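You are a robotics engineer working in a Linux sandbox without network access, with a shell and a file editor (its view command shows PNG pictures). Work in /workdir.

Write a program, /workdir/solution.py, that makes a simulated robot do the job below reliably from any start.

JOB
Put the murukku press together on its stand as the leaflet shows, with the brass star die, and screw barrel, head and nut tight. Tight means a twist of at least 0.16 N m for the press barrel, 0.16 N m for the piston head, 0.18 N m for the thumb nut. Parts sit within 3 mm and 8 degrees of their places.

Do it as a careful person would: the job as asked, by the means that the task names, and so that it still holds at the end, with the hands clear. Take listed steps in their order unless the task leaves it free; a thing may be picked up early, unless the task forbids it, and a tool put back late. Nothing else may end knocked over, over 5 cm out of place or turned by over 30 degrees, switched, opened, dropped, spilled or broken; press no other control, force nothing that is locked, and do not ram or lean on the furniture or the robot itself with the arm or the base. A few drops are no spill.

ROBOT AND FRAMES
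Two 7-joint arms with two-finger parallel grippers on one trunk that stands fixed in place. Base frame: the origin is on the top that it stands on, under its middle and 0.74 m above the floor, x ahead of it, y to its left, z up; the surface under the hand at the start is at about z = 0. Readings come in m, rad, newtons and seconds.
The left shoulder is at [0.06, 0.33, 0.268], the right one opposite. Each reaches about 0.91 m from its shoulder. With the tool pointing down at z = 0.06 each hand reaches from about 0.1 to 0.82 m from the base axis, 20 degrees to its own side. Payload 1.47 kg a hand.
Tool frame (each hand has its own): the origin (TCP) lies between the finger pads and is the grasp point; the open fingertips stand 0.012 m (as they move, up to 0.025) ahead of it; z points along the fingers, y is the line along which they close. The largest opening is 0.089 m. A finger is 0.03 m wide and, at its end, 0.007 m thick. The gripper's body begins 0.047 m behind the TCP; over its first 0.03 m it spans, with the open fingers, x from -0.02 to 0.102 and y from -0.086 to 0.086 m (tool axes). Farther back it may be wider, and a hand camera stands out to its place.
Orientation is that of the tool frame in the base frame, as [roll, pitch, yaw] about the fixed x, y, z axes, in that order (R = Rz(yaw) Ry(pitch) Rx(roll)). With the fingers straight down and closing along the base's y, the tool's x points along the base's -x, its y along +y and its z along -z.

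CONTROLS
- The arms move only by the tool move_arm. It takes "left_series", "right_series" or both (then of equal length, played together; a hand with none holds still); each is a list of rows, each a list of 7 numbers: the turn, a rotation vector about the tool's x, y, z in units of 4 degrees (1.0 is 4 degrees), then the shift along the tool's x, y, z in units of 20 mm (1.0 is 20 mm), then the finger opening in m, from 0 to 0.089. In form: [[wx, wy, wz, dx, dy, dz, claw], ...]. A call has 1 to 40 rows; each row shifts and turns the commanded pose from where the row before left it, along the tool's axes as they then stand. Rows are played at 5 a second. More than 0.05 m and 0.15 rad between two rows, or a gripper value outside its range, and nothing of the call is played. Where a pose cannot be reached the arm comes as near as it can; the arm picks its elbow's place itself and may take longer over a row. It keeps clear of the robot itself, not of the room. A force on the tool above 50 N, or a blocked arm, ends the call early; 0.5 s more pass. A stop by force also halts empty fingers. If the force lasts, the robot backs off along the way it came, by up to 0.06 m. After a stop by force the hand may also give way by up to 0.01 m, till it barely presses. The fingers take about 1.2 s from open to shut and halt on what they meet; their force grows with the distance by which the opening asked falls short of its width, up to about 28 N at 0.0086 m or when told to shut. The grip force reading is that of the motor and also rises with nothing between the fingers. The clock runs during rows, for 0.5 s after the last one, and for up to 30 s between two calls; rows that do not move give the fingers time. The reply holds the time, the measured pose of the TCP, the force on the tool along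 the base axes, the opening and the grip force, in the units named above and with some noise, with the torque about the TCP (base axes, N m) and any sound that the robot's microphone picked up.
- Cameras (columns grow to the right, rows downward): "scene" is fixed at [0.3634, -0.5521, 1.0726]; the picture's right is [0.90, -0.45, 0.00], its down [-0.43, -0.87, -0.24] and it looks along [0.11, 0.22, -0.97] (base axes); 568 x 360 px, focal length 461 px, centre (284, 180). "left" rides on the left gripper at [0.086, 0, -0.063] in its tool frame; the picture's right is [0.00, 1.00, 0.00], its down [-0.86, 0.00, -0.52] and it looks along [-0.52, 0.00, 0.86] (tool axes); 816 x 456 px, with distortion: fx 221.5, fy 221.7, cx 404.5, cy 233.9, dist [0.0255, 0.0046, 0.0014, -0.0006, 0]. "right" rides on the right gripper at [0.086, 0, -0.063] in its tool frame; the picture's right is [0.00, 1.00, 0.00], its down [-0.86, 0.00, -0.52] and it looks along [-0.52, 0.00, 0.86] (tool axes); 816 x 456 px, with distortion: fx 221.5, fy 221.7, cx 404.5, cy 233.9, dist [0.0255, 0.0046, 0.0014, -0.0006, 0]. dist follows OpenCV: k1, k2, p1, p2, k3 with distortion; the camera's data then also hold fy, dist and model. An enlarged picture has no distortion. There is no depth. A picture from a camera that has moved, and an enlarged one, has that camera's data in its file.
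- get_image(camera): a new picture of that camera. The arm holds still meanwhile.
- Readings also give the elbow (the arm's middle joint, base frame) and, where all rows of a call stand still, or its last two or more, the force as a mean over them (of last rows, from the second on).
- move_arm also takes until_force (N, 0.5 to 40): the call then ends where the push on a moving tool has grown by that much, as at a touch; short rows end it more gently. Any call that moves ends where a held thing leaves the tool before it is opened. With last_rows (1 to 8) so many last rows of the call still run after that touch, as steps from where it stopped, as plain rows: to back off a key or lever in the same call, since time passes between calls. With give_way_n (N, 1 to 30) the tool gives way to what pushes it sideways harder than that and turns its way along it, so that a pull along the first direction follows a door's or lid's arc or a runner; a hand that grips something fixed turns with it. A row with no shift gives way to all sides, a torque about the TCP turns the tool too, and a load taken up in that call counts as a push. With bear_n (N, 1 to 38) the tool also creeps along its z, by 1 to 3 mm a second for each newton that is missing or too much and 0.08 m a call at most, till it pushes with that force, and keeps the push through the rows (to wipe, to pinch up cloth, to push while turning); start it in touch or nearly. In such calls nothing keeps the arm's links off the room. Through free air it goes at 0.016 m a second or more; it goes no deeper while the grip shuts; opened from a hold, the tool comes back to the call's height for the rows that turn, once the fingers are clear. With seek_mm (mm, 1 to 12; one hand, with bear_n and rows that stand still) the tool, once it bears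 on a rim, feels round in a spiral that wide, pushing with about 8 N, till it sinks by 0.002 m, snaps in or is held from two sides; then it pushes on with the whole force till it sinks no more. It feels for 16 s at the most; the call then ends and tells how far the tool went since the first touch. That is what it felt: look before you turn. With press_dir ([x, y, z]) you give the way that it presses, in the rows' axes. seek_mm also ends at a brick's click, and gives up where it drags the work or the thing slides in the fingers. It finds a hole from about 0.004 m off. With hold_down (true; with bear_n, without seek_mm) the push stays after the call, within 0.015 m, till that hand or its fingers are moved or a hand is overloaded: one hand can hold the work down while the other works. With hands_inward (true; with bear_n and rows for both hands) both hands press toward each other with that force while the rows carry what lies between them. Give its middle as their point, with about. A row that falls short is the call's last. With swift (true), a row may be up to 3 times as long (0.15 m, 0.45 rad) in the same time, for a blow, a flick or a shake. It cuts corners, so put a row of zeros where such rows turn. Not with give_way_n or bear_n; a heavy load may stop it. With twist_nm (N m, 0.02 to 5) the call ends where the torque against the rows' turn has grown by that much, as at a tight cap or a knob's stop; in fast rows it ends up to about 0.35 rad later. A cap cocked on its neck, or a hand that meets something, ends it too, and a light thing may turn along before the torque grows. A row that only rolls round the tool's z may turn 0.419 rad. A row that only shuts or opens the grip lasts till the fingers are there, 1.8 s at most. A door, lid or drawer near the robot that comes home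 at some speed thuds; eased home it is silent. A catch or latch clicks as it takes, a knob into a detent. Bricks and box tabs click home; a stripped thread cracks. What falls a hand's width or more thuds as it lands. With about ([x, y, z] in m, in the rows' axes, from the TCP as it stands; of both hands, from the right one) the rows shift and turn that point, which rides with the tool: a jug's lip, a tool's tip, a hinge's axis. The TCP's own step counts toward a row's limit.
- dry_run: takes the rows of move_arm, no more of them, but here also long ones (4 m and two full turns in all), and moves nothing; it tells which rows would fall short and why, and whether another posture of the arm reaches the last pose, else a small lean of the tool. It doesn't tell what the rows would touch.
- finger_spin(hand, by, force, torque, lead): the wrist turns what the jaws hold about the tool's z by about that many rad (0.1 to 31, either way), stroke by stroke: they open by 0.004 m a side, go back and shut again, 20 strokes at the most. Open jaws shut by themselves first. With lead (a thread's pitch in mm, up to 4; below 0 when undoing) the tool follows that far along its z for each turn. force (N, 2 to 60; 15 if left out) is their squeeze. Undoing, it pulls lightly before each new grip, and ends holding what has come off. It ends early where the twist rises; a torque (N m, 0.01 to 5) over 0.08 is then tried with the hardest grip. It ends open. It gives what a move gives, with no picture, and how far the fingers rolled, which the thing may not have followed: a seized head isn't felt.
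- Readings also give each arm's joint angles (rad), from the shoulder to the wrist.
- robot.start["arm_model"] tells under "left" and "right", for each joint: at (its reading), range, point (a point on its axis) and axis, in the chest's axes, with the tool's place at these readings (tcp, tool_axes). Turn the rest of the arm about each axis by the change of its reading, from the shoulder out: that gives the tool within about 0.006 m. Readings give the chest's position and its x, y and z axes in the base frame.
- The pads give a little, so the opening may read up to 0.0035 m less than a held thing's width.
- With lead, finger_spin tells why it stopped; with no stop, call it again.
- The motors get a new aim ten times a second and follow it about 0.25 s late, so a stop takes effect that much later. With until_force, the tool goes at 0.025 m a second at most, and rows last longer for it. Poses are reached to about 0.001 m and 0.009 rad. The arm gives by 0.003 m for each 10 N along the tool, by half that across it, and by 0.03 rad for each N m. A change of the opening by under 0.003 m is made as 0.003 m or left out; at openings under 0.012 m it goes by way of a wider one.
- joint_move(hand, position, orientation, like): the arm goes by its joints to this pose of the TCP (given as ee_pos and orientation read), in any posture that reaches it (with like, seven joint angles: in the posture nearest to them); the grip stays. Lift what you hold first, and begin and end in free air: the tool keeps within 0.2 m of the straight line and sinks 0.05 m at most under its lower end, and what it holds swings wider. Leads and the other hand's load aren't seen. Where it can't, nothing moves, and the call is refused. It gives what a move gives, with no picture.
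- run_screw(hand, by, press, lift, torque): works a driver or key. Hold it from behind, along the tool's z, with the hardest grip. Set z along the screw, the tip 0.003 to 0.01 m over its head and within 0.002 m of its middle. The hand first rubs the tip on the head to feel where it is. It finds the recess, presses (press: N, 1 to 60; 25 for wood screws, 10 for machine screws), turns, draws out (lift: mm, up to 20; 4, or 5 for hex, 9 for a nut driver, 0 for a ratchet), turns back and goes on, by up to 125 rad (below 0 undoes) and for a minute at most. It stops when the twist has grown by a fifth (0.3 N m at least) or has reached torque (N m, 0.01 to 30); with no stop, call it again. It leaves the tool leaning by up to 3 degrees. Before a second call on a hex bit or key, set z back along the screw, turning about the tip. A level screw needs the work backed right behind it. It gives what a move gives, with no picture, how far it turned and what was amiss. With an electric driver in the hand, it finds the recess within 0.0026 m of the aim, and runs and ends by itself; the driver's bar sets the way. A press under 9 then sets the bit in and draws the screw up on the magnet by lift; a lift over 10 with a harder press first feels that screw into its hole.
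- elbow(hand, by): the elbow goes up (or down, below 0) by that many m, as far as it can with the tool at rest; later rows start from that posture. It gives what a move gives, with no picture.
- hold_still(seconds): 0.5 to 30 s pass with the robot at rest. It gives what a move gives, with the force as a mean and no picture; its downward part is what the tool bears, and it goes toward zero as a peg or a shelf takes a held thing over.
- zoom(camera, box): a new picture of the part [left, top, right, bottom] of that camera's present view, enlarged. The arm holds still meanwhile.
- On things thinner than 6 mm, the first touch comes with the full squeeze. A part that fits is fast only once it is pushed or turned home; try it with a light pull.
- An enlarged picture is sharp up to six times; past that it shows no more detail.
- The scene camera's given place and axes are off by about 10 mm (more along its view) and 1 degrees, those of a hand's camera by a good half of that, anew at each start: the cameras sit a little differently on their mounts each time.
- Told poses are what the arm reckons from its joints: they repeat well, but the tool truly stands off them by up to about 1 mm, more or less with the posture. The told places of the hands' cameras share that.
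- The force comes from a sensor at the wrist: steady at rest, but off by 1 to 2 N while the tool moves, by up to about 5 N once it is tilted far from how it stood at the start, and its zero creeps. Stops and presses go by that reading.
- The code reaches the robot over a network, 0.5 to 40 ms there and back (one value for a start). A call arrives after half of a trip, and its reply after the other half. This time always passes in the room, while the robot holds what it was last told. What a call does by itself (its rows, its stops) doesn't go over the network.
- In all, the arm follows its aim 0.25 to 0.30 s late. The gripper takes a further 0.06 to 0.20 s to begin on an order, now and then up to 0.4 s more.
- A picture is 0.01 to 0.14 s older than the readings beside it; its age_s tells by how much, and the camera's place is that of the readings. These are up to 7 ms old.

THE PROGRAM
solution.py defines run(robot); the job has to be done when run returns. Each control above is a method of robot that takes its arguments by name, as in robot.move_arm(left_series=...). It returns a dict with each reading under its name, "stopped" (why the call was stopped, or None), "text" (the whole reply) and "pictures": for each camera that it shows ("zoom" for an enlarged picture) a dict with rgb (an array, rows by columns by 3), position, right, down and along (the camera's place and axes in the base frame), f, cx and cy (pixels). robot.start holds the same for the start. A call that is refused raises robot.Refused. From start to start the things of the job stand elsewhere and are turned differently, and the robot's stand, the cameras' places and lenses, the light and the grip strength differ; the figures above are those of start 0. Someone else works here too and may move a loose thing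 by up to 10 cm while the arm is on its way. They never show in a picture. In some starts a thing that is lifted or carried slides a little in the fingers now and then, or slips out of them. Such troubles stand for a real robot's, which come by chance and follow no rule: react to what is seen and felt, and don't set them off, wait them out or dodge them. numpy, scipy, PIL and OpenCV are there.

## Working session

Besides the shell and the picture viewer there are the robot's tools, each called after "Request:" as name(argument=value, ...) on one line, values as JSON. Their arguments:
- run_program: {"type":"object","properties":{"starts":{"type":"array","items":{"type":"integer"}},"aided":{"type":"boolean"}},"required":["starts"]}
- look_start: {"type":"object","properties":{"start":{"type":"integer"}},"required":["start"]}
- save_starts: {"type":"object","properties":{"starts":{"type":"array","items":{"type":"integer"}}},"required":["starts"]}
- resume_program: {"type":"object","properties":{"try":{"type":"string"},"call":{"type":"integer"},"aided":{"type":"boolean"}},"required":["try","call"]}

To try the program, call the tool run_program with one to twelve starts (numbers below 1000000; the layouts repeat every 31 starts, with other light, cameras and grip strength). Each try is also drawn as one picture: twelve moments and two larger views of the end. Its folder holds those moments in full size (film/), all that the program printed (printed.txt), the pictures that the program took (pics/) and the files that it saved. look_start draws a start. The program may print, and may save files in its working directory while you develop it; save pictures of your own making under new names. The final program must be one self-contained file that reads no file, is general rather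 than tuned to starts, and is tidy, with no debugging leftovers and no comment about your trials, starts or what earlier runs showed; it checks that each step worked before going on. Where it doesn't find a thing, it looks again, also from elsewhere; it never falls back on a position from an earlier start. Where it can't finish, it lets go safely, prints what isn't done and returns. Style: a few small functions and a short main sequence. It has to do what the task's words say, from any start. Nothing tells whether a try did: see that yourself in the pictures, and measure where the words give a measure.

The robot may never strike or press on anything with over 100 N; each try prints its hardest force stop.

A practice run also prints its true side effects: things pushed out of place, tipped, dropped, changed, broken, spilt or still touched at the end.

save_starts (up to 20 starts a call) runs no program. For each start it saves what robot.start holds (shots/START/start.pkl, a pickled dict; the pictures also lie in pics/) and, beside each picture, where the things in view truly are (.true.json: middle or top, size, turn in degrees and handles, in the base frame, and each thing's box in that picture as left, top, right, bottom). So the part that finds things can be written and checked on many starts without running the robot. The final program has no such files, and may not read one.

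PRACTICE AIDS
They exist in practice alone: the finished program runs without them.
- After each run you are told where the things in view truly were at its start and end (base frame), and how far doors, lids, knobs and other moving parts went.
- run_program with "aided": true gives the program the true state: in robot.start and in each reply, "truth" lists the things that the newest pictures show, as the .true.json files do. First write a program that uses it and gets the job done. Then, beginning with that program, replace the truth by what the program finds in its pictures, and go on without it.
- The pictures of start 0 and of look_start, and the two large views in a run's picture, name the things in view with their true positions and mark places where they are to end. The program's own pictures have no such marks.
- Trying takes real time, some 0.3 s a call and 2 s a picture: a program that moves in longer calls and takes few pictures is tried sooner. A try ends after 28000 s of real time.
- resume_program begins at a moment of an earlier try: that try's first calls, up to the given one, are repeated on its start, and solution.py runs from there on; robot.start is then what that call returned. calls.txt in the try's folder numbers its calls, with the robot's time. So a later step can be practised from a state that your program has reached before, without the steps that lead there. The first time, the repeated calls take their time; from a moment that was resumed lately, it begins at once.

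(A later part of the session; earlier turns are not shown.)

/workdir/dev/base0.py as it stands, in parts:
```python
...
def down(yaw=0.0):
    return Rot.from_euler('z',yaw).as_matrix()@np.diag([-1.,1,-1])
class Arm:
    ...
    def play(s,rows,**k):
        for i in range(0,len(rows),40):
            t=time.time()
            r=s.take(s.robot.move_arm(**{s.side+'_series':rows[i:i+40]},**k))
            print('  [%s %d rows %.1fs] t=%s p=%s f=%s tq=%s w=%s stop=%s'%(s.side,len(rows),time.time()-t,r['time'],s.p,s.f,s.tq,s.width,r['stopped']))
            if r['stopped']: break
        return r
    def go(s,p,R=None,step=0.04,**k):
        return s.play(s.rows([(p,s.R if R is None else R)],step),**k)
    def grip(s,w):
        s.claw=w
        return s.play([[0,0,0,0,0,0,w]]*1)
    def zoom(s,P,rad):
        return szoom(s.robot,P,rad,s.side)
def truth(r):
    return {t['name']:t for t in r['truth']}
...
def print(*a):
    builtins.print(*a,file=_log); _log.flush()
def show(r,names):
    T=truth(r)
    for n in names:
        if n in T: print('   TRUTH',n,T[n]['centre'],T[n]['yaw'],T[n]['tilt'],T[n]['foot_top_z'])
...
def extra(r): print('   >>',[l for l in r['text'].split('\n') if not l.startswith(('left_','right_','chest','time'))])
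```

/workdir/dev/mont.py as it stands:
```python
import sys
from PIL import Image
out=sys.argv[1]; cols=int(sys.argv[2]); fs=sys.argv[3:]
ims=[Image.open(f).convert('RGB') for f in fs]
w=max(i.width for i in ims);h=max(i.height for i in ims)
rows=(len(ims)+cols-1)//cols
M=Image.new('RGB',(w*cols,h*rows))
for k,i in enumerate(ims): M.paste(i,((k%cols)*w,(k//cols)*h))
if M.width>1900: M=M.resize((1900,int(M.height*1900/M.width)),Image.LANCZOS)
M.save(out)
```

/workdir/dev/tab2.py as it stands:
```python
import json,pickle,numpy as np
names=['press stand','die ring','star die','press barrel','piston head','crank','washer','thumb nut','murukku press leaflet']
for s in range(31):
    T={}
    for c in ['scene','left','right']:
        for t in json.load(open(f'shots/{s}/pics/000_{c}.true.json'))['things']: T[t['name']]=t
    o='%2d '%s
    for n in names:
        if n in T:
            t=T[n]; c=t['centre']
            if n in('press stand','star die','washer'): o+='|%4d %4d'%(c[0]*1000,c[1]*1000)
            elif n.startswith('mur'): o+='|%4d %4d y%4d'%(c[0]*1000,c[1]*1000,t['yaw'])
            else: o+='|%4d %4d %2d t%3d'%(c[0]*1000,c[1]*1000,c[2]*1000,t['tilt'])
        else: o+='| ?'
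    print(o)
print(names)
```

```bash
cd /workdir; D=runs/007_start18; cut -c1-220 $D/log.txt; python3 dev/mont.py dev/a.png 3 $(ls $D/pics/*_zoom.png | head -5);  python3 dev/mont.py dev/b.png 3 $(ls $D/pics/*_zoom.png | tail -n +6)
```

```text
  [right 5 rows 0.7s] t=1.6 p=[ 0.36   -0.1503  0.2998] f=[ 0.1 -0.1  0.5] tq=[0.02 0.02 0.  ] w=0.0889 stop=None
  [left 13 rows 1.3s] t=4.8 p=[0.4597 0.483  0.1206] f=[-0.1 -0.1  0.1] tq=[ 0.02 -0.02  0.  ] w=0.0889 stop=None
  [left 3 rows 0.5s] t=6.0 p=[0.4587 0.4825 0.0363] f=[0.  0.3 0.2] tq=[-0.04 -0.01  0.  ] w=0.0748 stop=None
  [left 1 rows 1.4s] t=7.9 p=[0.4584 0.4821 0.036 ] f=[0.1 0.1 0.4] tq=[0. 0. 0.] w=0.0581 stop=None
  [left 1 rows 0.8s] t=8.6 p=[0.4584 0.4821 0.036 ] f=[-0.2  0.   0.7] tq=[ 0.01 -0.02  0.  ] w=0.0581 stop=None
23.3
  [left 2 rows 0.9s] t=9.5 p=[0.4589 0.483  0.0997] f=[ 0.3  0.3 -1.2] tq=[-0.05  0.06  0.  ] w=0.0576 stop=None
   TRUTH die ring [0.459, 0.484, 0.084] -142.0 0 [0.075, 0.092]
  [left 8 rows 1.2s] t=11.5 p=[0.3474 0.2996 0.0722] f=[0.1 0.3 0.1] tq=[-0.02  0.01 -0.01] w=0.0048 stop=stopped in row 6 (left hand): the held thing left the tool; the commanded pose is now the measured one
   TRUTH die ring [0.396, 0.378, 0.02] -146.0 0 [0.012, 0.028]
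   TRUTH press stand [0.296, 0.214, 0.011] -162.0 0 [0.0, 0.022]
  [left 56 rows 3.4s] t=19.1 p=[0.3175 0.2498 0.0464] f=[0.  0.3 0. ] tq=[-0.04 -0.01  0.  ] w=0.0 stop=stopped in row 35 (left hand): the force on the tool changed by as much as was asked; the commanded pose now lies on
   >> ["left joints allow a turn about the tool's z of: [5.76, -1.745]", "stopped in row 35 (left hand): the force on the tool changed by as much as was asked; the commanded pose now lies on the row's line, as far along 
   TRUTH die ring [0.396, 0.378, 0.02] -146.0 0 [0.012, 0.028]
   TRUTH press stand [0.296, 0.214, 0.011] -162.0 0 [0.0, 0.022]
  [left 4 rows 0.9s] t=20.5 p=[0.3178 0.2494 0.0464] f=[-1.  -0.2  3.9] tq=[-0.06  0.02  0.  ] w=0.0 stop=None
   TRUTH die ring [0.396, 0.378, 0.02] -146.0 0 [0.012, 0.028]
   TRUTH press stand [0.296, 0.214, 0.011] -162.0 0 [0.0, 0.022]
  [left 4 rows 0.9s] t=21.9 p=[0.3179 0.2496 0.0464] f=[-0.5  0.6  3.7] tq=[-0.03 -0.01  0.01] w=0.0 stop=None
   TRUTH die ring [0.396, 0.378, 0.02] -146.0 0 [0.012, 0.028]
   TRUTH press stand [0.296, 0.214, 0.011] -162.0 0 [0.0, 0.022]
  [left 4 rows 0.8s] t=23.2 p=[0.3178 0.2496 0.0464] f=[-0.1 -0.9  3.6] tq=[-0.07 -0.02  0.  ] w=0.0 stop=None
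   TRUTH die ring [0.396, 0.378, 0.02] -146.0 0 [0.012, 0.028]
   TRUTH press stand [0.296, 0.214, 0.011] -162.0 0 [0.0, 0.022]
  [left 4 rows 0.9s] t=24.6 p=[0.3178 0.2497 0.0464] f=[-0.4  0.9  3.9] tq=[-0.02 -0.01  0.01] w=0.0 stop=None
   TRUTH die ring [0.396, 0.378, 0.02] -146.0 0 [0.012, 0.028]
   TRUTH press stand [0.296, 0.214, 0.011] -162.0 0 [0.0, 0.022]
  [left 1 rows 1.0s] t=26.8 p=[0.3187 0.2494 0.046 ] f=[0.  0.3 0. ] tq=[-0.04  0.01  0.  ] w=0.0744 stop=None
  [left 2 rows 0.4s] t=27.7 p=[0.2944 0.2143 0.1   ] f=[-0.1 -0.3  0.2] tq=[ 0.03 -0.01  0.  ] w=0.0744 stop=None
   TRUTH die ring [0.396, 0.378, 0.02] -146.0 0 [0.012, 0.028]
   TRUTH press stand [0.296, 0.214, 0.011] -162.0 0 [0.0, 0.022]
  [left 9 rows 1.0s] t=30.3 p=[0.3083 0.4734 0.0989] f=[ 0.1  0.1 -0.1] tq=[-0.02  0.01  0.  ] w=0.0645 stop=None
  [left 2 rows 0.6s] t=31.2 p=[0.3113 0.4733 0.0399] f=[0.2 0.  0.1] tq=[-0.01  0.04  0.02] w=0.0645 stop=None
  [left 1 rows 1.0s] t=33.0 p=[0.3109 0.4731 0.0397] f=[-0.1  0.1  0.3] tq=[-0.02  0.01  0.01] w=0.0493 stop=None
  [left 1 rows 0.7s] t=33.7 p=[0.311  0.4731 0.0397] f=[-0.3  0.1  0.4] tq=[-0.02 -0.03  0.  ] w=0.0493 stop=None
  [left 2 rows 0.7s] t=34.7 p=[0.3099 0.4726 0.0999] f=[ 0.3  0.  -0.5] tq=[-0.01  0.05  0.  ] w=0.0493 stop=None
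   TRUTH star die [0.31, 0.473, 0.082] -91.0 0 [0.081, 0.084]
  [left 7 rows 1.4s] t=36.8 p=[0.2954 0.2136 0.0697] f=[0.  0.3 0.1] tq=[-0.04  0.01  0.  ] w=0.0493 stop=None
  [left 20 rows 2.2s] t=40.1 p=[0.2961 0.214  0.0452] f=[0.2 0.2 0.8] tq=[0.03 0.02 0.01] w=0.0493 stop=stopped in row 14 (left hand): the force on the tool changed by as much as was asked; the commanded pose now lies on
   >> ["left joints allow a turn about the tool's z of: [5.934, -1.571]", "stopped in row 14 (left hand): the force on the tool changed by as much as was asked; the commanded pose now lies on the row's line, as far along
   TRUTH star die [0.296, 0.214, 0.028] -91.0 0 [0.026, 0.029]
  [left 1 rows 0.6s] t=41.3 p=[0.2961 0.214  0.0451] f=[0.1 0.  0.5] tq=[-0.01  0.02  0.  ] w=0.0552 stop=None
  [left 1 rows 0.3s] t=42.0 p=[0.2961 0.214  0.0451] f=[-0.3  0.1  0.2] tq=[-0.02 -0.04  0.  ] w=0.0552 stop=None
  [left 2 rows 0.4s] t=43.0 p=[0.2962 0.2148 0.1001] f=[0.1 0.3 0.4] tq=[-0.04  0.    0.  ] w=0.0552 stop=None
   TRUTH die ring [0.396, 0.378, 0.02] -146.0 0 [0.012, 0.028]
   TRUTH press stand [0.296, 0.214, 0.011] -162.0 0 [0.0, 0.022]
   TRUTH star die [0.296, 0.214, 0.018] -91.0 0 [0.017, 0.02]
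```

View /workdir/dev/a.png

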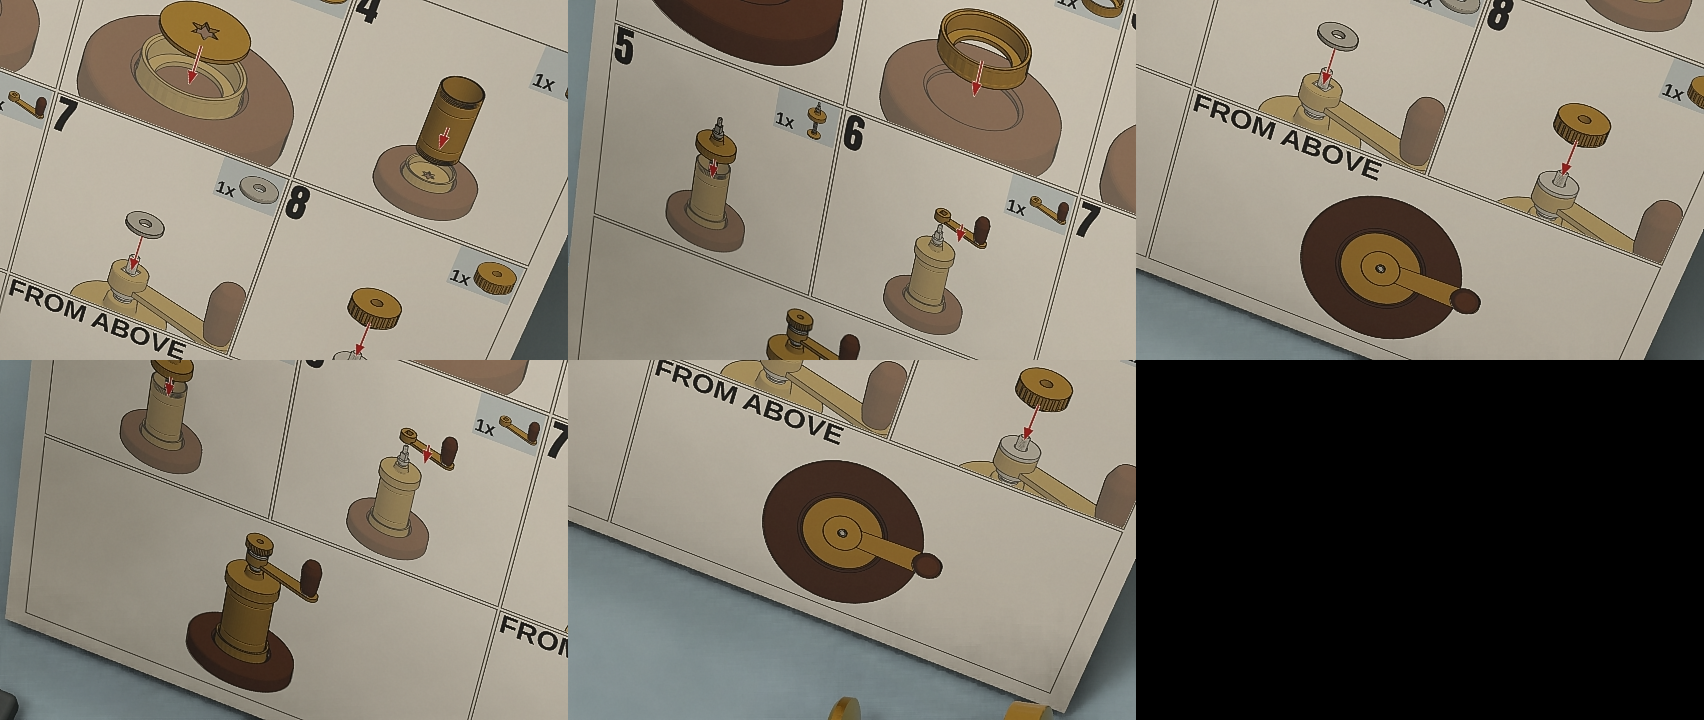

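View /workdir/dev/b.png

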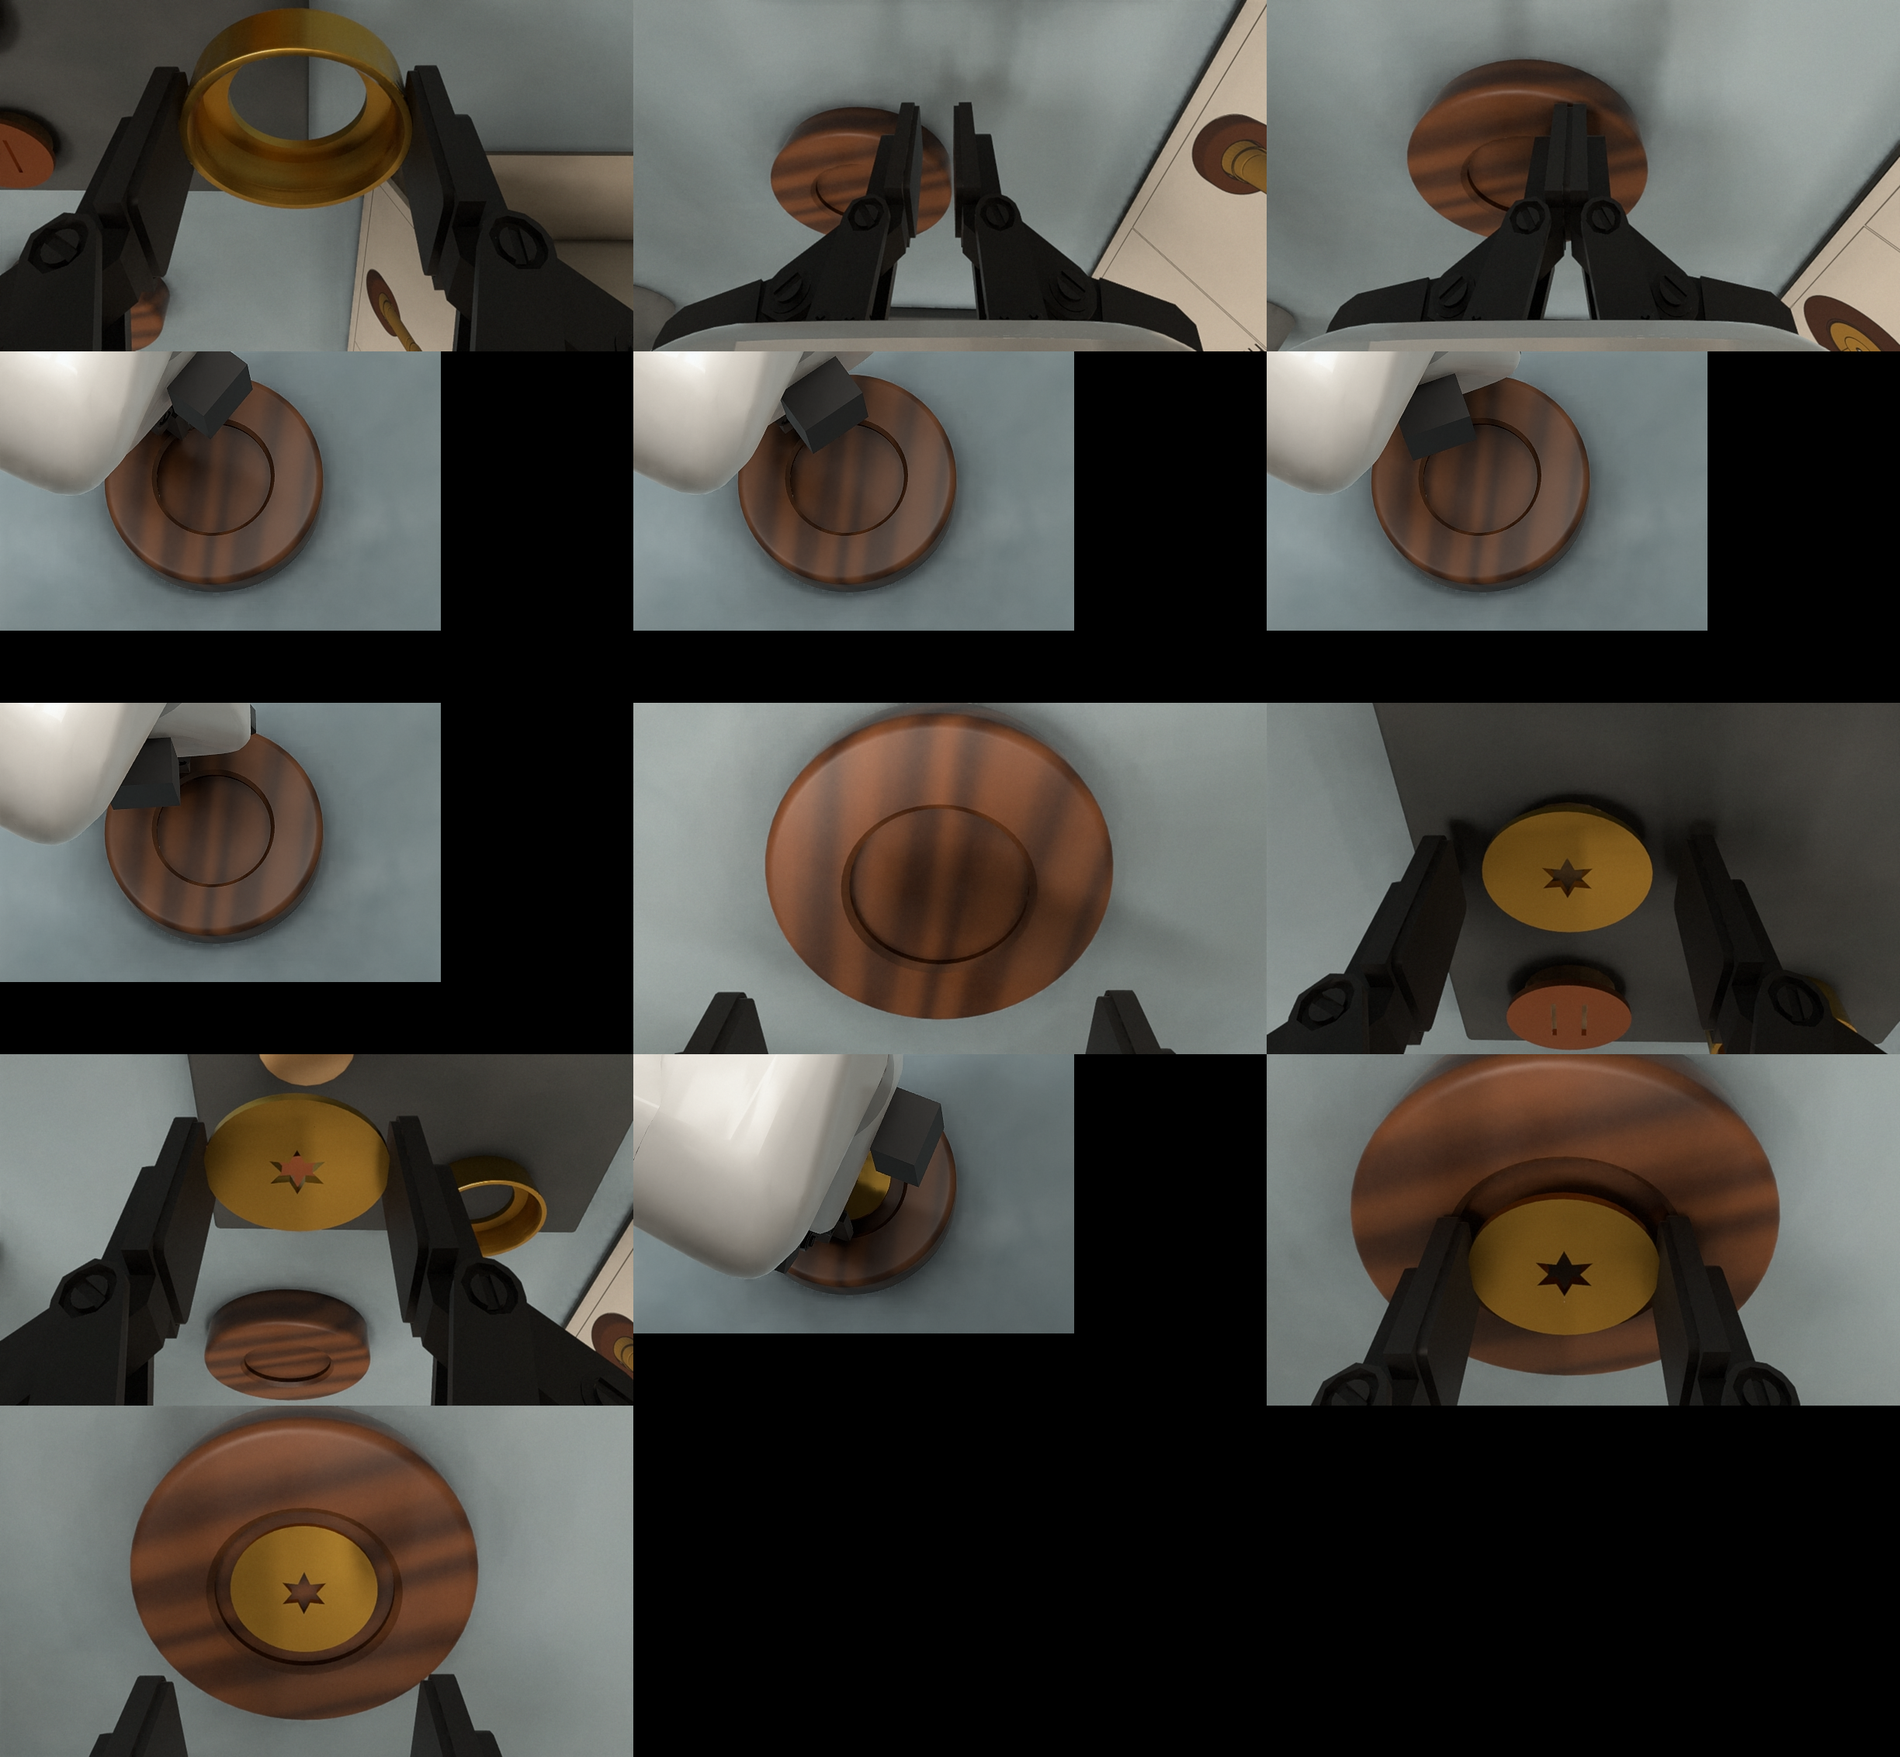

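```bash
cd /workdir; sed -i 's/stop=%s/stop=%.70s/' dev/base0.py; cat dev/base0.py > solution.py; cat >> solution.py <<'E'
def run(robot):
    L,R=Arm(robot,'left'),Arm(robot,'right')
    T=truth(robot.start)
    R.go([0.36,-0.15,0.3],down(0))
    S=np.array(T['press stand']['centre']); c=np.array(T['die ring']['centre'])
    Y=down(-np.pi/2)
    L.go([c[0],c[1],0.12],Y); L.claw=0.075
    L.go([c[0],c[1],0.040]); L.grip(0.0)
    L.go([c[0],c[1],0.08])
    r=L.go([S[0],S[1],0.07],step=0.02)
    if r['stopped']: return
    r=L.go([S[0],S[1],0.035],step=0.002,until_force=6); extra(r)
    show(L.zoom(L.p,0.06),['die ring','press stand'])
    for k in range(3):
        r=L.play([[0,0,2,0,0,0,0]]*2+[[0,0,0,0,0,0,0]]*2); show(robot.get_image(camera='left'),['die ring','press stand'])
    r=L.play([[0,0,0,0,0,0,0]]*5,bear_n=20);extra(r)
    for k in range(2):
        r=L.play([[0,0,2,0,0,0,0]]*3,bear_n=20); show(robot.get_image(camera='left'),['die ring','press stand'])
    L.grip(0.075); L.go([S[0],S[1],0.1]); show(L.zoom(S,0.06),['die ring','press stand'])
    c=np.array(T['star die']['centre'])
    L.claw=0.065
    L.go([c[0],c[1],0.1],Y); L.go([c[0],c[1],0.042]); L.grip(0.04)
    L.go([c[0],c[1],0.075])
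    L.go([S[0],S[1],0.07],step=0.02); r=L.go([S[0],S[1],0.045],step=0.002,until_force=3); extra(r)
    show(L.zoom(S,0.05),['star die'])
    L.grip(0.055);L.go([S[0],S[1],0.1]); show(L.zoom(S,0.06),['die ring','press stand','star die'])
    c=np.array(truth(robot.get_image(camera='scene'))['press barrel']['centre'])
    L.go([c[0],c[1],0.13],Y); L.zoom(c,0.06)
    L.claw=0.08
    L.go([c[0],c[1],0.047]); L.grip(0); L.zoom(c,0.06)
    L.go([c[0],c[1],0.15]); show(L.zoom(L.p,0.06),['press barrel'])
E
```

```text
(no output)
```

Request:
run_program(starts=[18], aided=true)

```text
start 18: the program ran to its end; ended at 57 s after 48 calls; force stops 0; side effects: press barrel is still touched; picture: runs/008_start18/film.png
truly, at the start (base frame, m): press stand middle [0.296, 0.214, 0.011], turned -162.0 degrees; die ring middle [0.459, 0.483, 0.02], turned -139.0 degrees; star die middle [0.31, 0.473, 0.022], turned -91.0 degrees; crank middle [0.305, -0.053, 0.035], turned -29.0 degrees; washer middle [0.299, -0.189, 0.023], turned -95.0 degrees; press barrel middle [0.435, 0.567, 0.037], turned -159.0 degrees; piston head middle [0.44, -0.029, 0.038], turned 97.0 degrees; thumb nut middle [0.368, -0.242, 0.019], turned 13.0 degrees; die board middle [0.36, 0.473, 0.011], turned -91.0 degrees; sev die middle [0.311, 0.553, 0.022], turned -91.0 degrees; ribbon die middle [0.31, 0.393, 0.022], turned -91.0 degrees; murukku press leaflet middle [0.587, 0.158, 0.133], turned -91.0 degrees; crank board middle [0.358, -0.134, 0.011], turned -95.0 degrees
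truly, at the end (base frame, m): press stand middle [0.299, 0.212, 0.011], turned -167.0 degrees; die ring middle [0.299, 0.211, 0.025], turned 125.0 degrees; star die middle [0.306, 0.374, 0.025], turned -88.0 degrees; crank middle [0.305, -0.053, 0.035], turned -29.0 degrees; washer middle [0.299, -0.189, 0.023], turned -95.0 degrees; press barrel middle [0.43, 0.566, 0.138], turned 180.0 degrees; piston head middle [0.44, -0.029, 0.038], turned 97.0 degrees; thumb nut middle [0.368, -0.242, 0.019], turned 13.0 degrees; sev die middle [0.311, 0.553, 0.022], turned -91.0 degrees; die board middle [0.36, 0.473, 0.011], turned -91.0 degrees; ribbon die middle [0.31, 0.393, 0.022], turned -90.0 degrees; crank board middle [0.358, -0.134, 0.011], turned -95.0 degrees; murukku press leaflet middle [0.587, 0.158, 0.133], turned -91.0 degrees
```

```bash
cd /workdir; D=runs/008_start18; cut -c1-250 $D/log.txt | sed 's/\[left //; s/stop=None//' | head -48; python3 dev/mont.py dev/b.png 3 $(ls $D/pics/*_zoom.png | tail -n +1 | head -6); tail -20 $D/calls.txt | tr '\n' ';'
```

```text
  [right 5 rows 0.8s] t=1.6 p=[ 0.36   -0.1503  0.2998] f=[ 0.1 -0.1  0.5] tq=[0.02 0.02 0.  ] w=0.0889 
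  13 rows 1.4s] t=4.7 p=[0.4597 0.4826 0.1205] f=[-0.1 -0.1  0.4] tq=[ 0.02 -0.01  0.  ] w=0.0889 
  3 rows 0.6s] t=5.9 p=[0.4583 0.4828 0.0399] f=[0.1 0.  0.4] tq=[0.   0.01 0.01] w=0.0748 
  1 rows 1.6s] t=7.8 p=[0.4583 0.4827 0.0398] f=[-0.3 -0.1  0.6] tq=[ 0.03 -0.01  0.  ] w=0.0581 
  2 rows 0.8s] t=8.7 p=[0.4588 0.4832 0.0801] f=[-0.2 -0.4 -0.7] tq=[ 0.06 -0.01  0.  ] w=0.0581 
  16 rows 2.8s] t=12.6 p=[0.2959 0.2148 0.0703] f=[ 0.2  0.2 -0.7] tq=[-0.03  0.02  0.  ] w=0.0581 
  18 rows 2.5s] t=16.1 p=[0.296  0.2146 0.0447] f=[-0.7 -0.4  0. ] tq=[-0.03 -0.03  0.01] w=0.0581 stop=stopped in row 15 (left hand): the force on the tool changed by as muc
   >> ["left joints allow a turn about the tool's z of: [5.934, -1.571]", "stopped in row 15 (left hand): the force on the tool changed by as much as was asked; the commanded pose now lies on the row's line, as far along as the tool got"]
   TRUTH die ring [0.296, 0.215, 0.025] -139.0 0 [0.017, 0.033]
   TRUTH press stand [0.296, 0.214, 0.011] -162.0 0 [0.0, 0.022]
  4 rows 1.0s] t=17.5 p=[0.296  0.2149 0.0447] f=[-0.2 -0.2 -0.6] tq=[-0.01  0.    0.  ] w=0.0581 
   TRUTH die ring [0.296, 0.216, 0.025] -155.0 0 [0.017, 0.033]
   TRUTH press stand [0.296, 0.214, 0.011] -162.0 0 [0.0, 0.022]
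  4 rows 1.0s] t=18.9 p=[0.2962 0.215  0.0448] f=[-0.3 -0.3 -1. ] tq=[ 0.   -0.02  0.  ] w=0.0581 
   TRUTH die ring [0.296, 0.216, 0.025] -171.0 0 [0.017, 0.033]
   TRUTH press stand [0.296, 0.214, 0.011] -162.0 0 [0.0, 0.022]
  4 rows 1.0s] t=20.2 p=[0.2964 0.215  0.0451] f=[-0.1  0.2 -0.6] tq=[-0.03 -0.02  0.  ] w=0.0581 
   TRUTH die ring [0.296, 0.216, 0.026] 173.0 0 [0.017, 0.034]
   TRUTH press stand [0.296, 0.214, 0.011] -162.0 0 [0.0, 0.022]
  5 rows 1.6s] t=21.8 p=[0.297  0.2147 0.0436] f=[-5.6  6.4 18.6] tq=[-0.06  0.09 -0.03] w=0.0581 
   >> ["left joints allow a turn about the tool's z of: [5.061, -2.269]"]
  3 rows 1.3s] t=22.9 p=[0.2995 0.2122 0.0436] f=[-2.8 -1.  19.8] tq=[0.11 0.29 0.36] w=0.0581 
   TRUTH die ring [0.3, 0.212, 0.025] 150.0 0 [0.017, 0.033]
   TRUTH press stand [0.298, 0.214, 0.011] -165.0 0 [0.0, 0.022]
  3 rows 1.1s] t=24.1 p=[0.2997 0.2116 0.0436] f=[-3.8 -5.5 18.9] tq=[0.15 0.25 0.36] w=0.0576 
   TRUTH die ring [0.3, 0.212, 0.025] 125.0 0 [0.017, 0.033]
   TRUTH press stand [0.299, 0.213, 0.011] -166.0 0 [0.0, 0.022]
  1 rows 1.4s] t=26.5 p=[0.2998 0.2116 0.0436] f=[0.  0.1 0.2] tq=[-0.02  0.    0.  ] w=0.0752 
  2 rows 0.4s] t=27.4 p=[0.2926 0.2176 0.0923] f=[0.3 0.1 0.4] tq=[-0.03  0.04  0.  ] w=0.0752 
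   TRUTH die ring [0.3, 0.212, 0.025] 125.0 0 [0.017, 0.033]
   TRUTH press stand [0.299, 0.213, 0.011] -166.0 0 [0.0, 0.022]
  13 rows 1.3s] t=30.6 p=[0.3104 0.4731 0.1003] f=[0.6 0.1 0.2] tq=[-0.01  0.07  0.01] w=0.0651 
  2 rows 0.6s] t=31.5 p=[0.309  0.4729 0.0417] f=[ 0.  -0.1  0.3] tq=[0. 0. 0.] w=0.0651 
  1 rows 0.9s] t=32.9 p=[0.3092 0.473  0.042 ] f=[-0.1  0.1  0.3] tq=[-0.03  0.03  0.  ] w=0.0493 
  1 rows 0.6s] t=33.6 p=[0.3102 0.4721 0.0749] f=[ 0.1  0.4 -0.5] tq=[-0.06  0.02  0.  ] w=0.0493 
  13 rows 1.4s] t=35.5 p=[0.3022 0.3339 0.0719] f=[-0.1  0.4  0.4] tq=[-0.06 -0.02  0.  ] w=0.0405 stop=stopped in row 8 (left hand): the held thing left the tool; the comman
  62 rows 3.6s] t=44.0 p=[0.2984 0.2575 0.0557] f=[-0.1  0.   0. ] tq=[ 0.   -0.01  0.  ] w=0.0405 
  62 rows 1.3s] t=45.9 p=[0.2976 0.2487 0.0535] f=[0.  0.2 0.2] tq=[-0.03  0.    0.  ] w=0.0405 stop=stopped in row 7 (left hand): the force on the tool changed by as much
   >> ["left joints allow a turn about the tool's z of: [5.76, -1.571]", "stopped in row 7 (left hand): the force on the tool changed by as much as was asked; the commanded pose now lies on the row's line, as far along as the tool got"]
   TRUTH star die [0.306, 0.374, 0.025] -88.0 0 [0.023, 0.026]
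  1 rows 0.5s] t=47.1 p=[0.2976 0.2487 0.0535] f=[ 0.1  0.2 -0.1] tq=[-0.03  0.02  0.  ] w=0.0552 
  2 rows 0.5s] t=48.0 p=[0.296  0.2143 0.1   ] f=[-0.1  0.3 -0.1] tq=[-0.05  0.   -0.01] w=0.0552 
   TRUTH die ring [0.299, 0.211, 0.025] 125.0 0 [0.017, 0.033]
   TRUTH press stand [0.299, 0.212, 0.011] -167.0 0 [0.0, 0.022]
   TRUTH star die [0.306, 0.374, 0.025] -88.0 0 [0.023, 0.026]
  10 rows 1.4s] t=51.4 p=[0.4315 0.5664 0.1294] f=[0.1 0.1 0.2] tq=[-0.02  0.02  0.  ] w=0.0552 
  3 rows 0.8s] t=53.4 p=[0.4305 0.568  0.0479] f=[0.1 0.3 0. ] tq=[-0.04  0.03  0.  ] w=0.0803 
  1 rows 1.6s] t=55.4 p=[0.4305 0.5679 0.048 ] f=[-0.8 -0.3  0.6] tq=[ 0.01  0.02 -0.01] w=0.0493 
29 35.5 s move_arm;30 44.0 s move_arm;31 45.9 s move_arm;32 45.9 s get_image;33 45.9 s zoom;34 47.1 s move_arm;35 48.0 s move_arm;36 48.0 s get_image;37 48.0 s zoom;38 48.1 s get_image;39 51.4 s move_arm;40 51.4 s get_image;41 51.4 s zoom;42 53.4 s move_arm;43 55.4 s move_arm;44 55.4 s get_image;45 55.4 s zoom;46 56.5 s move_arm;47 56.5 s get_image;48 56.5 s zoom;
```

View /workdir/dev/b.png

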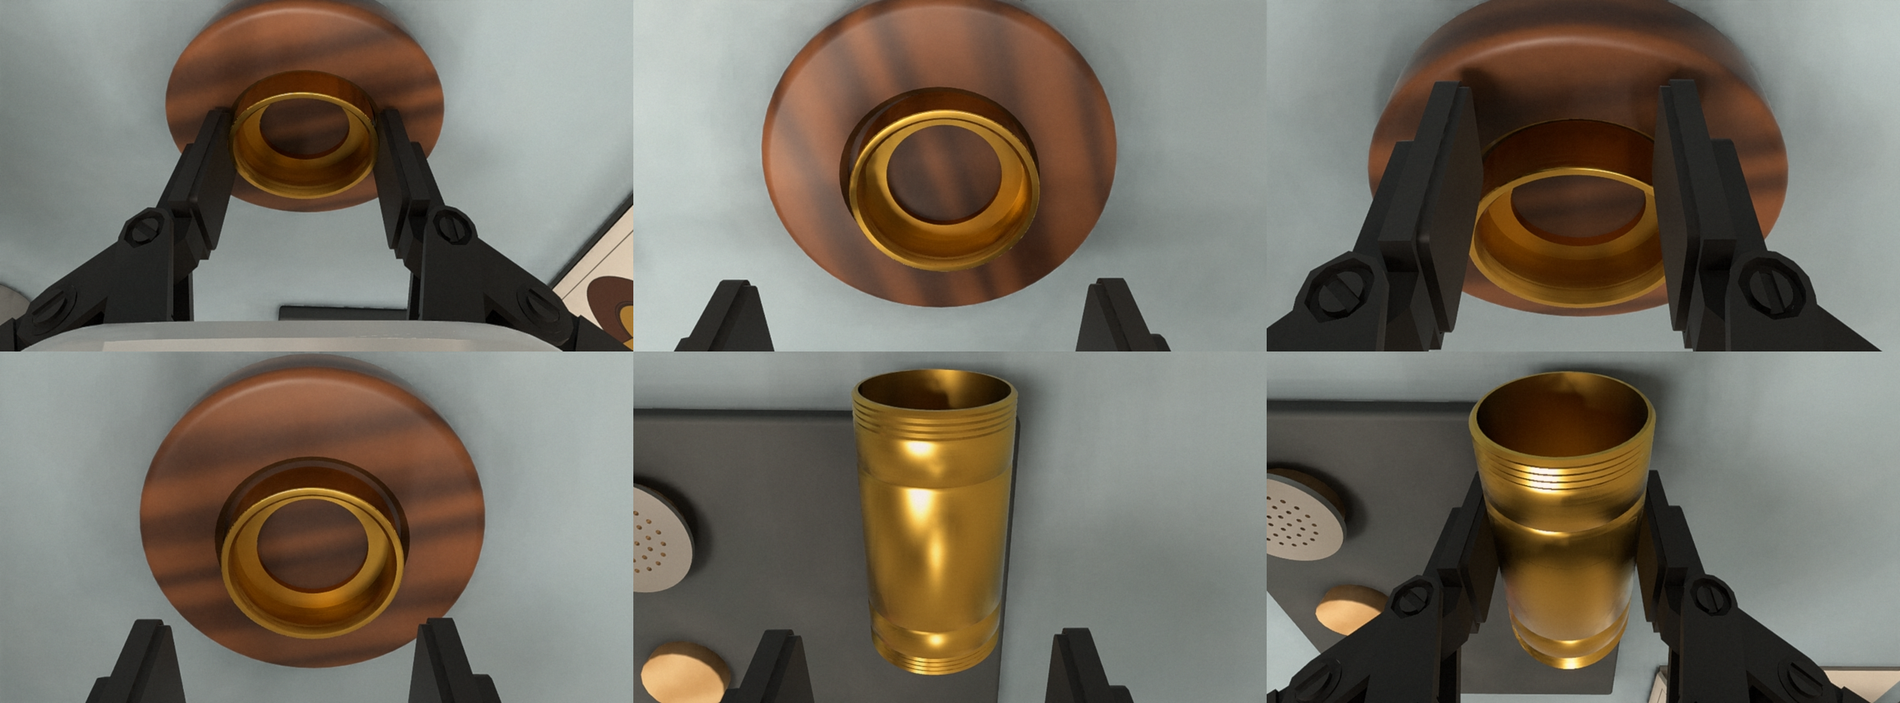

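```bash
cd /workdir; cat > dev/kin0.py <<'E'
import numpy as np, cv2
def rot(v): return cv2.Rodrigues(np.asarray(v,float))[0]
def rotvec(R): return cv2.Rodrigues(R)[0].ravel()
def unit(v): v=np.asarray(v,float); return v/np.linalg.norm(v)
class Kin:
    def __init__(s,start,side):
        m=start['arm_model'][side]; c=np.array(start['chest position'])
        s.q0=np.array(m['at']); s.lim=np.array(m['range']); s.pt=np.array(m['point'])+c; s.ax=np.array(m['axis']); s.ax/=np.linalg.norm(s.ax,axis=1)[:,None]
        s.p0=np.array(m['tcp'])+c; s.R0=np.array(m['tool_axes']).T
    def fk(s,q):
        R=np.eye(3); t=np.zeros(3); P=[];A=[]
        for i in range(7):
            P.append(R@s.pt[i]+t); A.append(R@s.ax[i])
            Ri=rot(s.ax[i]*(q[i]-s.q0[i])); t=t+R@(s.pt[i]-Ri@s.pt[i]); R=R@Ri
        return R@s.p0+t,R@s.R0,np.array(P),np.array(A)
    def ik(s,q,p,R,n=30):
        q=np.array(q,float)
        for _ in range(n):
            p1,R1,P,A=s.fk(q)
            e=np.r_[p-p1,0.2*rotvec(R@R1.T)]
            if np.linalg.norm(e)<2e-4: break
            J=np.vstack([np.cross(A,p1-P).T,0.2*A.T])
            dq=J.T@np.linalg.solve(J@J.T+1e-4*np.eye(6),e)
            q=np.clip(q+dq*min(1,0.3/np.abs(dq).max()),s.lim[:,0],s.lim[:,1])
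        return q,np.linalg.norm(e)
E
cat >> dev/base0.py <<'E'
def frame(z,x):
    z=np.array(z,float); z/=np.linalg.norm(z); x=np.array(x,float); x=x-z*(x@z); x/=np.linalg.norm(x)
    return np.c_[x,np.cross(z,x),z]
E
python3 - <<'E'
import pickle,sys
sys.path.insert(0,'/workdir/dev')
from kin0 import *
np.set_printoptions(precision=4,suppress=True)
d=pickle.load(open('/workdir/shots/18/start.pkl','rb'))
print(d['left_ee_pos'],d['right_ee_pos'],d['left_joint angles'],d['right_joint angles'])
for side in ['left','right']:
    k=Kin(d,side)
    p,R,P,A=k.fk(np.zeros(7)); print(p,R,P,A,sep='\n')
k=Kin(d,'left')
print(k.fk([-0.789, -0.318, 0.351, 2.428, 0.126, 1.018, 2.62])[:2])
E
```

```text
[0.3975, 0.4876, 0.3037] [0.4627, -0.0164, 0.3407] [-0.806, -0.384, 0.311, 2.183, 0.119, 1.326, 2.595] [0.482, 0.113, 0.195, 1.585, -0.023, 1.445, -2.463]
[-0.0409  0.3301  1.1504]
[[-1.      0.      0.    ]
 [-0.     -1.      0.0001]
 [ 0.      0.0001  1.    ]]
[[ 0.0601  0.3301  0.2679]
 [ 0.0601  0.3301  0.2679]
 [ 0.0601  0.3301  0.561 ]
 [ 0.1126  0.3301  0.561 ]
 [ 0.0351  0.3301  0.9036]
 [ 0.0351  0.3301  0.9036]
 [-0.0408  0.3301  1.0006]]
[[ 0.      0.     -1.    ]
 [-0.0001  1.      0.    ]
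 [ 0.0001  0.     -1.    ]
 [-0.0001  1.     -0.    ]
 [-0.     -0.0001 -1.    ]
 [-0.0001  1.     -0.    ]
 [-0.     -0.0001 -1.    ]]
[-0.0408 -0.3299  1.1501]
[[-1. -0.  0.]
 [ 0. -1. -0.]
 [ 0. -0.  1.]]
[[ 0.0601 -0.3299  0.2679]
 [ 0.0601 -0.3299  0.2679]
 [ 0.0601 -0.3299  0.561 ]
 [ 0.1126 -0.3299  0.5609]
 [ 0.0352 -0.3299  0.9034]
 [ 0.0352 -0.3299  0.9034]
 [-0.0408 -0.3299  1.0003]]
[[ 0.      0.      1.    ]
 [-0.0001  1.      0.    ]
 [ 0.     -0.      1.    ]
 [-0.0001  1.     -0.    ]
 [ 0.0001  0.0001  1.    ]
 [-0.0001  1.     -0.    ]
 [ 0.     -0.      1.    ]]
(array([0.3995, 0.4801, 0.2   ]), array([[-1.    ,  0.0006, -0.0012],
       [ 0.0006,  1.    ,  0.    ],
       [ 0.0012,  0.    , -1.    ]]))
```

Request:
save_starts(starts=[31,32,37,62,1000])

```text
shots/31: start.pkl, pics/000_scene.true.json, pics/000_right.true.json, pics/000_left.true.json
shots/32: start.pkl, pics/000_scene.true.json, pics/000_right.true.json, pics/000_left.true.json
shots/37: start.pkl, pics/000_scene.true.json, pics/000_right.true.json, pics/000_left.true.json
shots/62: start.pkl, pics/000_scene.true.json, pics/000_right.true.json, pics/000_left.true.json
shots/1000: start.pkl, pics/000_scene.true.json, pics/000_right.true.json, pics/000_left.true.json
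```

```bash
cd /workdir; sed -i 's/for s in range(31)/for s in (map(int,sys.argv[1:]) if len(sys.argv)>1 else range(31))/; s/^import json/import sys,json/' dev/tab2.py; python3 dev/tab2.py 0 31 62 1 32 6 37 8 1000; python3 dev/mont.py dev/a.png 4 $(for s in 18 19 20 21 22 23 24 25 26 27 28 29 30 31 32 1000; do echo shots/$s/pics/000_scene.png; done)
```

```text
 0 | 472 -208| 360  -40 20 t  0| 232  -73| 219   60 37 t 90| 618 -278 30 t 93| 739 -366 35 t  0| 690 -493| 844 -463  7 t  0| 624  -35 y -42
31 | 472 -208| 360  -40 20 t  0| 232  -73| 219   60 37 t 90| 618 -278 30 t 93| 739 -366 35 t  0| 690 -493| 844 -463  7 t  0| 624  -35 y -42
62 | 472 -208| 360  -40 20 t  0| 232  -73| 219   60 37 t 90| 618 -278 30 t 93| 739 -366 35 t  0| 690 -493| 844 -463  7 t  0| 624  -35 y -42
 1 | 342  236| 612  237 20 t  0| 583  345| 721  255 34 t 78| 208  -97 40 t 84| 177    3 35 t  0| 127  -87| 119 -163 13 t 60| 569  -46 y-135
32 | 342  236| 612  237 20 t  0| 583  345| 721  255 34 t 78| 208  -97 40 t 84| 177    3 35 t  0| 127  -87| 119 -163 13 t 60| 569  -46 y-135
 6 | 485 -232| 321  -28 20 t  0| 211  -50| 278   82 37 t 90| 697 -409 40 t 84| 640 -312 10 t 88| 683 -519| 602 -431 19 t  0| 577  -11 y -46
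37 | 485 -232| 321  -28 20 t  0| 211  -50| 278   82 37 t 90| 697 -409 40 t 84| 640 -312 10 t 88| 683 -519| 602 -431 19 t  0| 577  -11 y -46
 8 | 431 -338| 201   46 20 t  0| 190 -110| 379 -144 34 t101| 653 -407 40 t 84| 834 -521 31 t 11| 705 -559| 644 -486 19 t  0| 597  -44 y -42
1000 | 431 -338| 201   46 20 t  0| 190 -110| 379 -143 34 t101| 653 -407 40 t 84| 835 -520 31 t 11| 705 -559| 644 -485 19 t  0| 597  -44 y -42
['press stand', 'die ring', 'star die', 'press barrel', 'piston head', 'crank', 'washer', 'thumb nut', 'murukku press leaflet']
```

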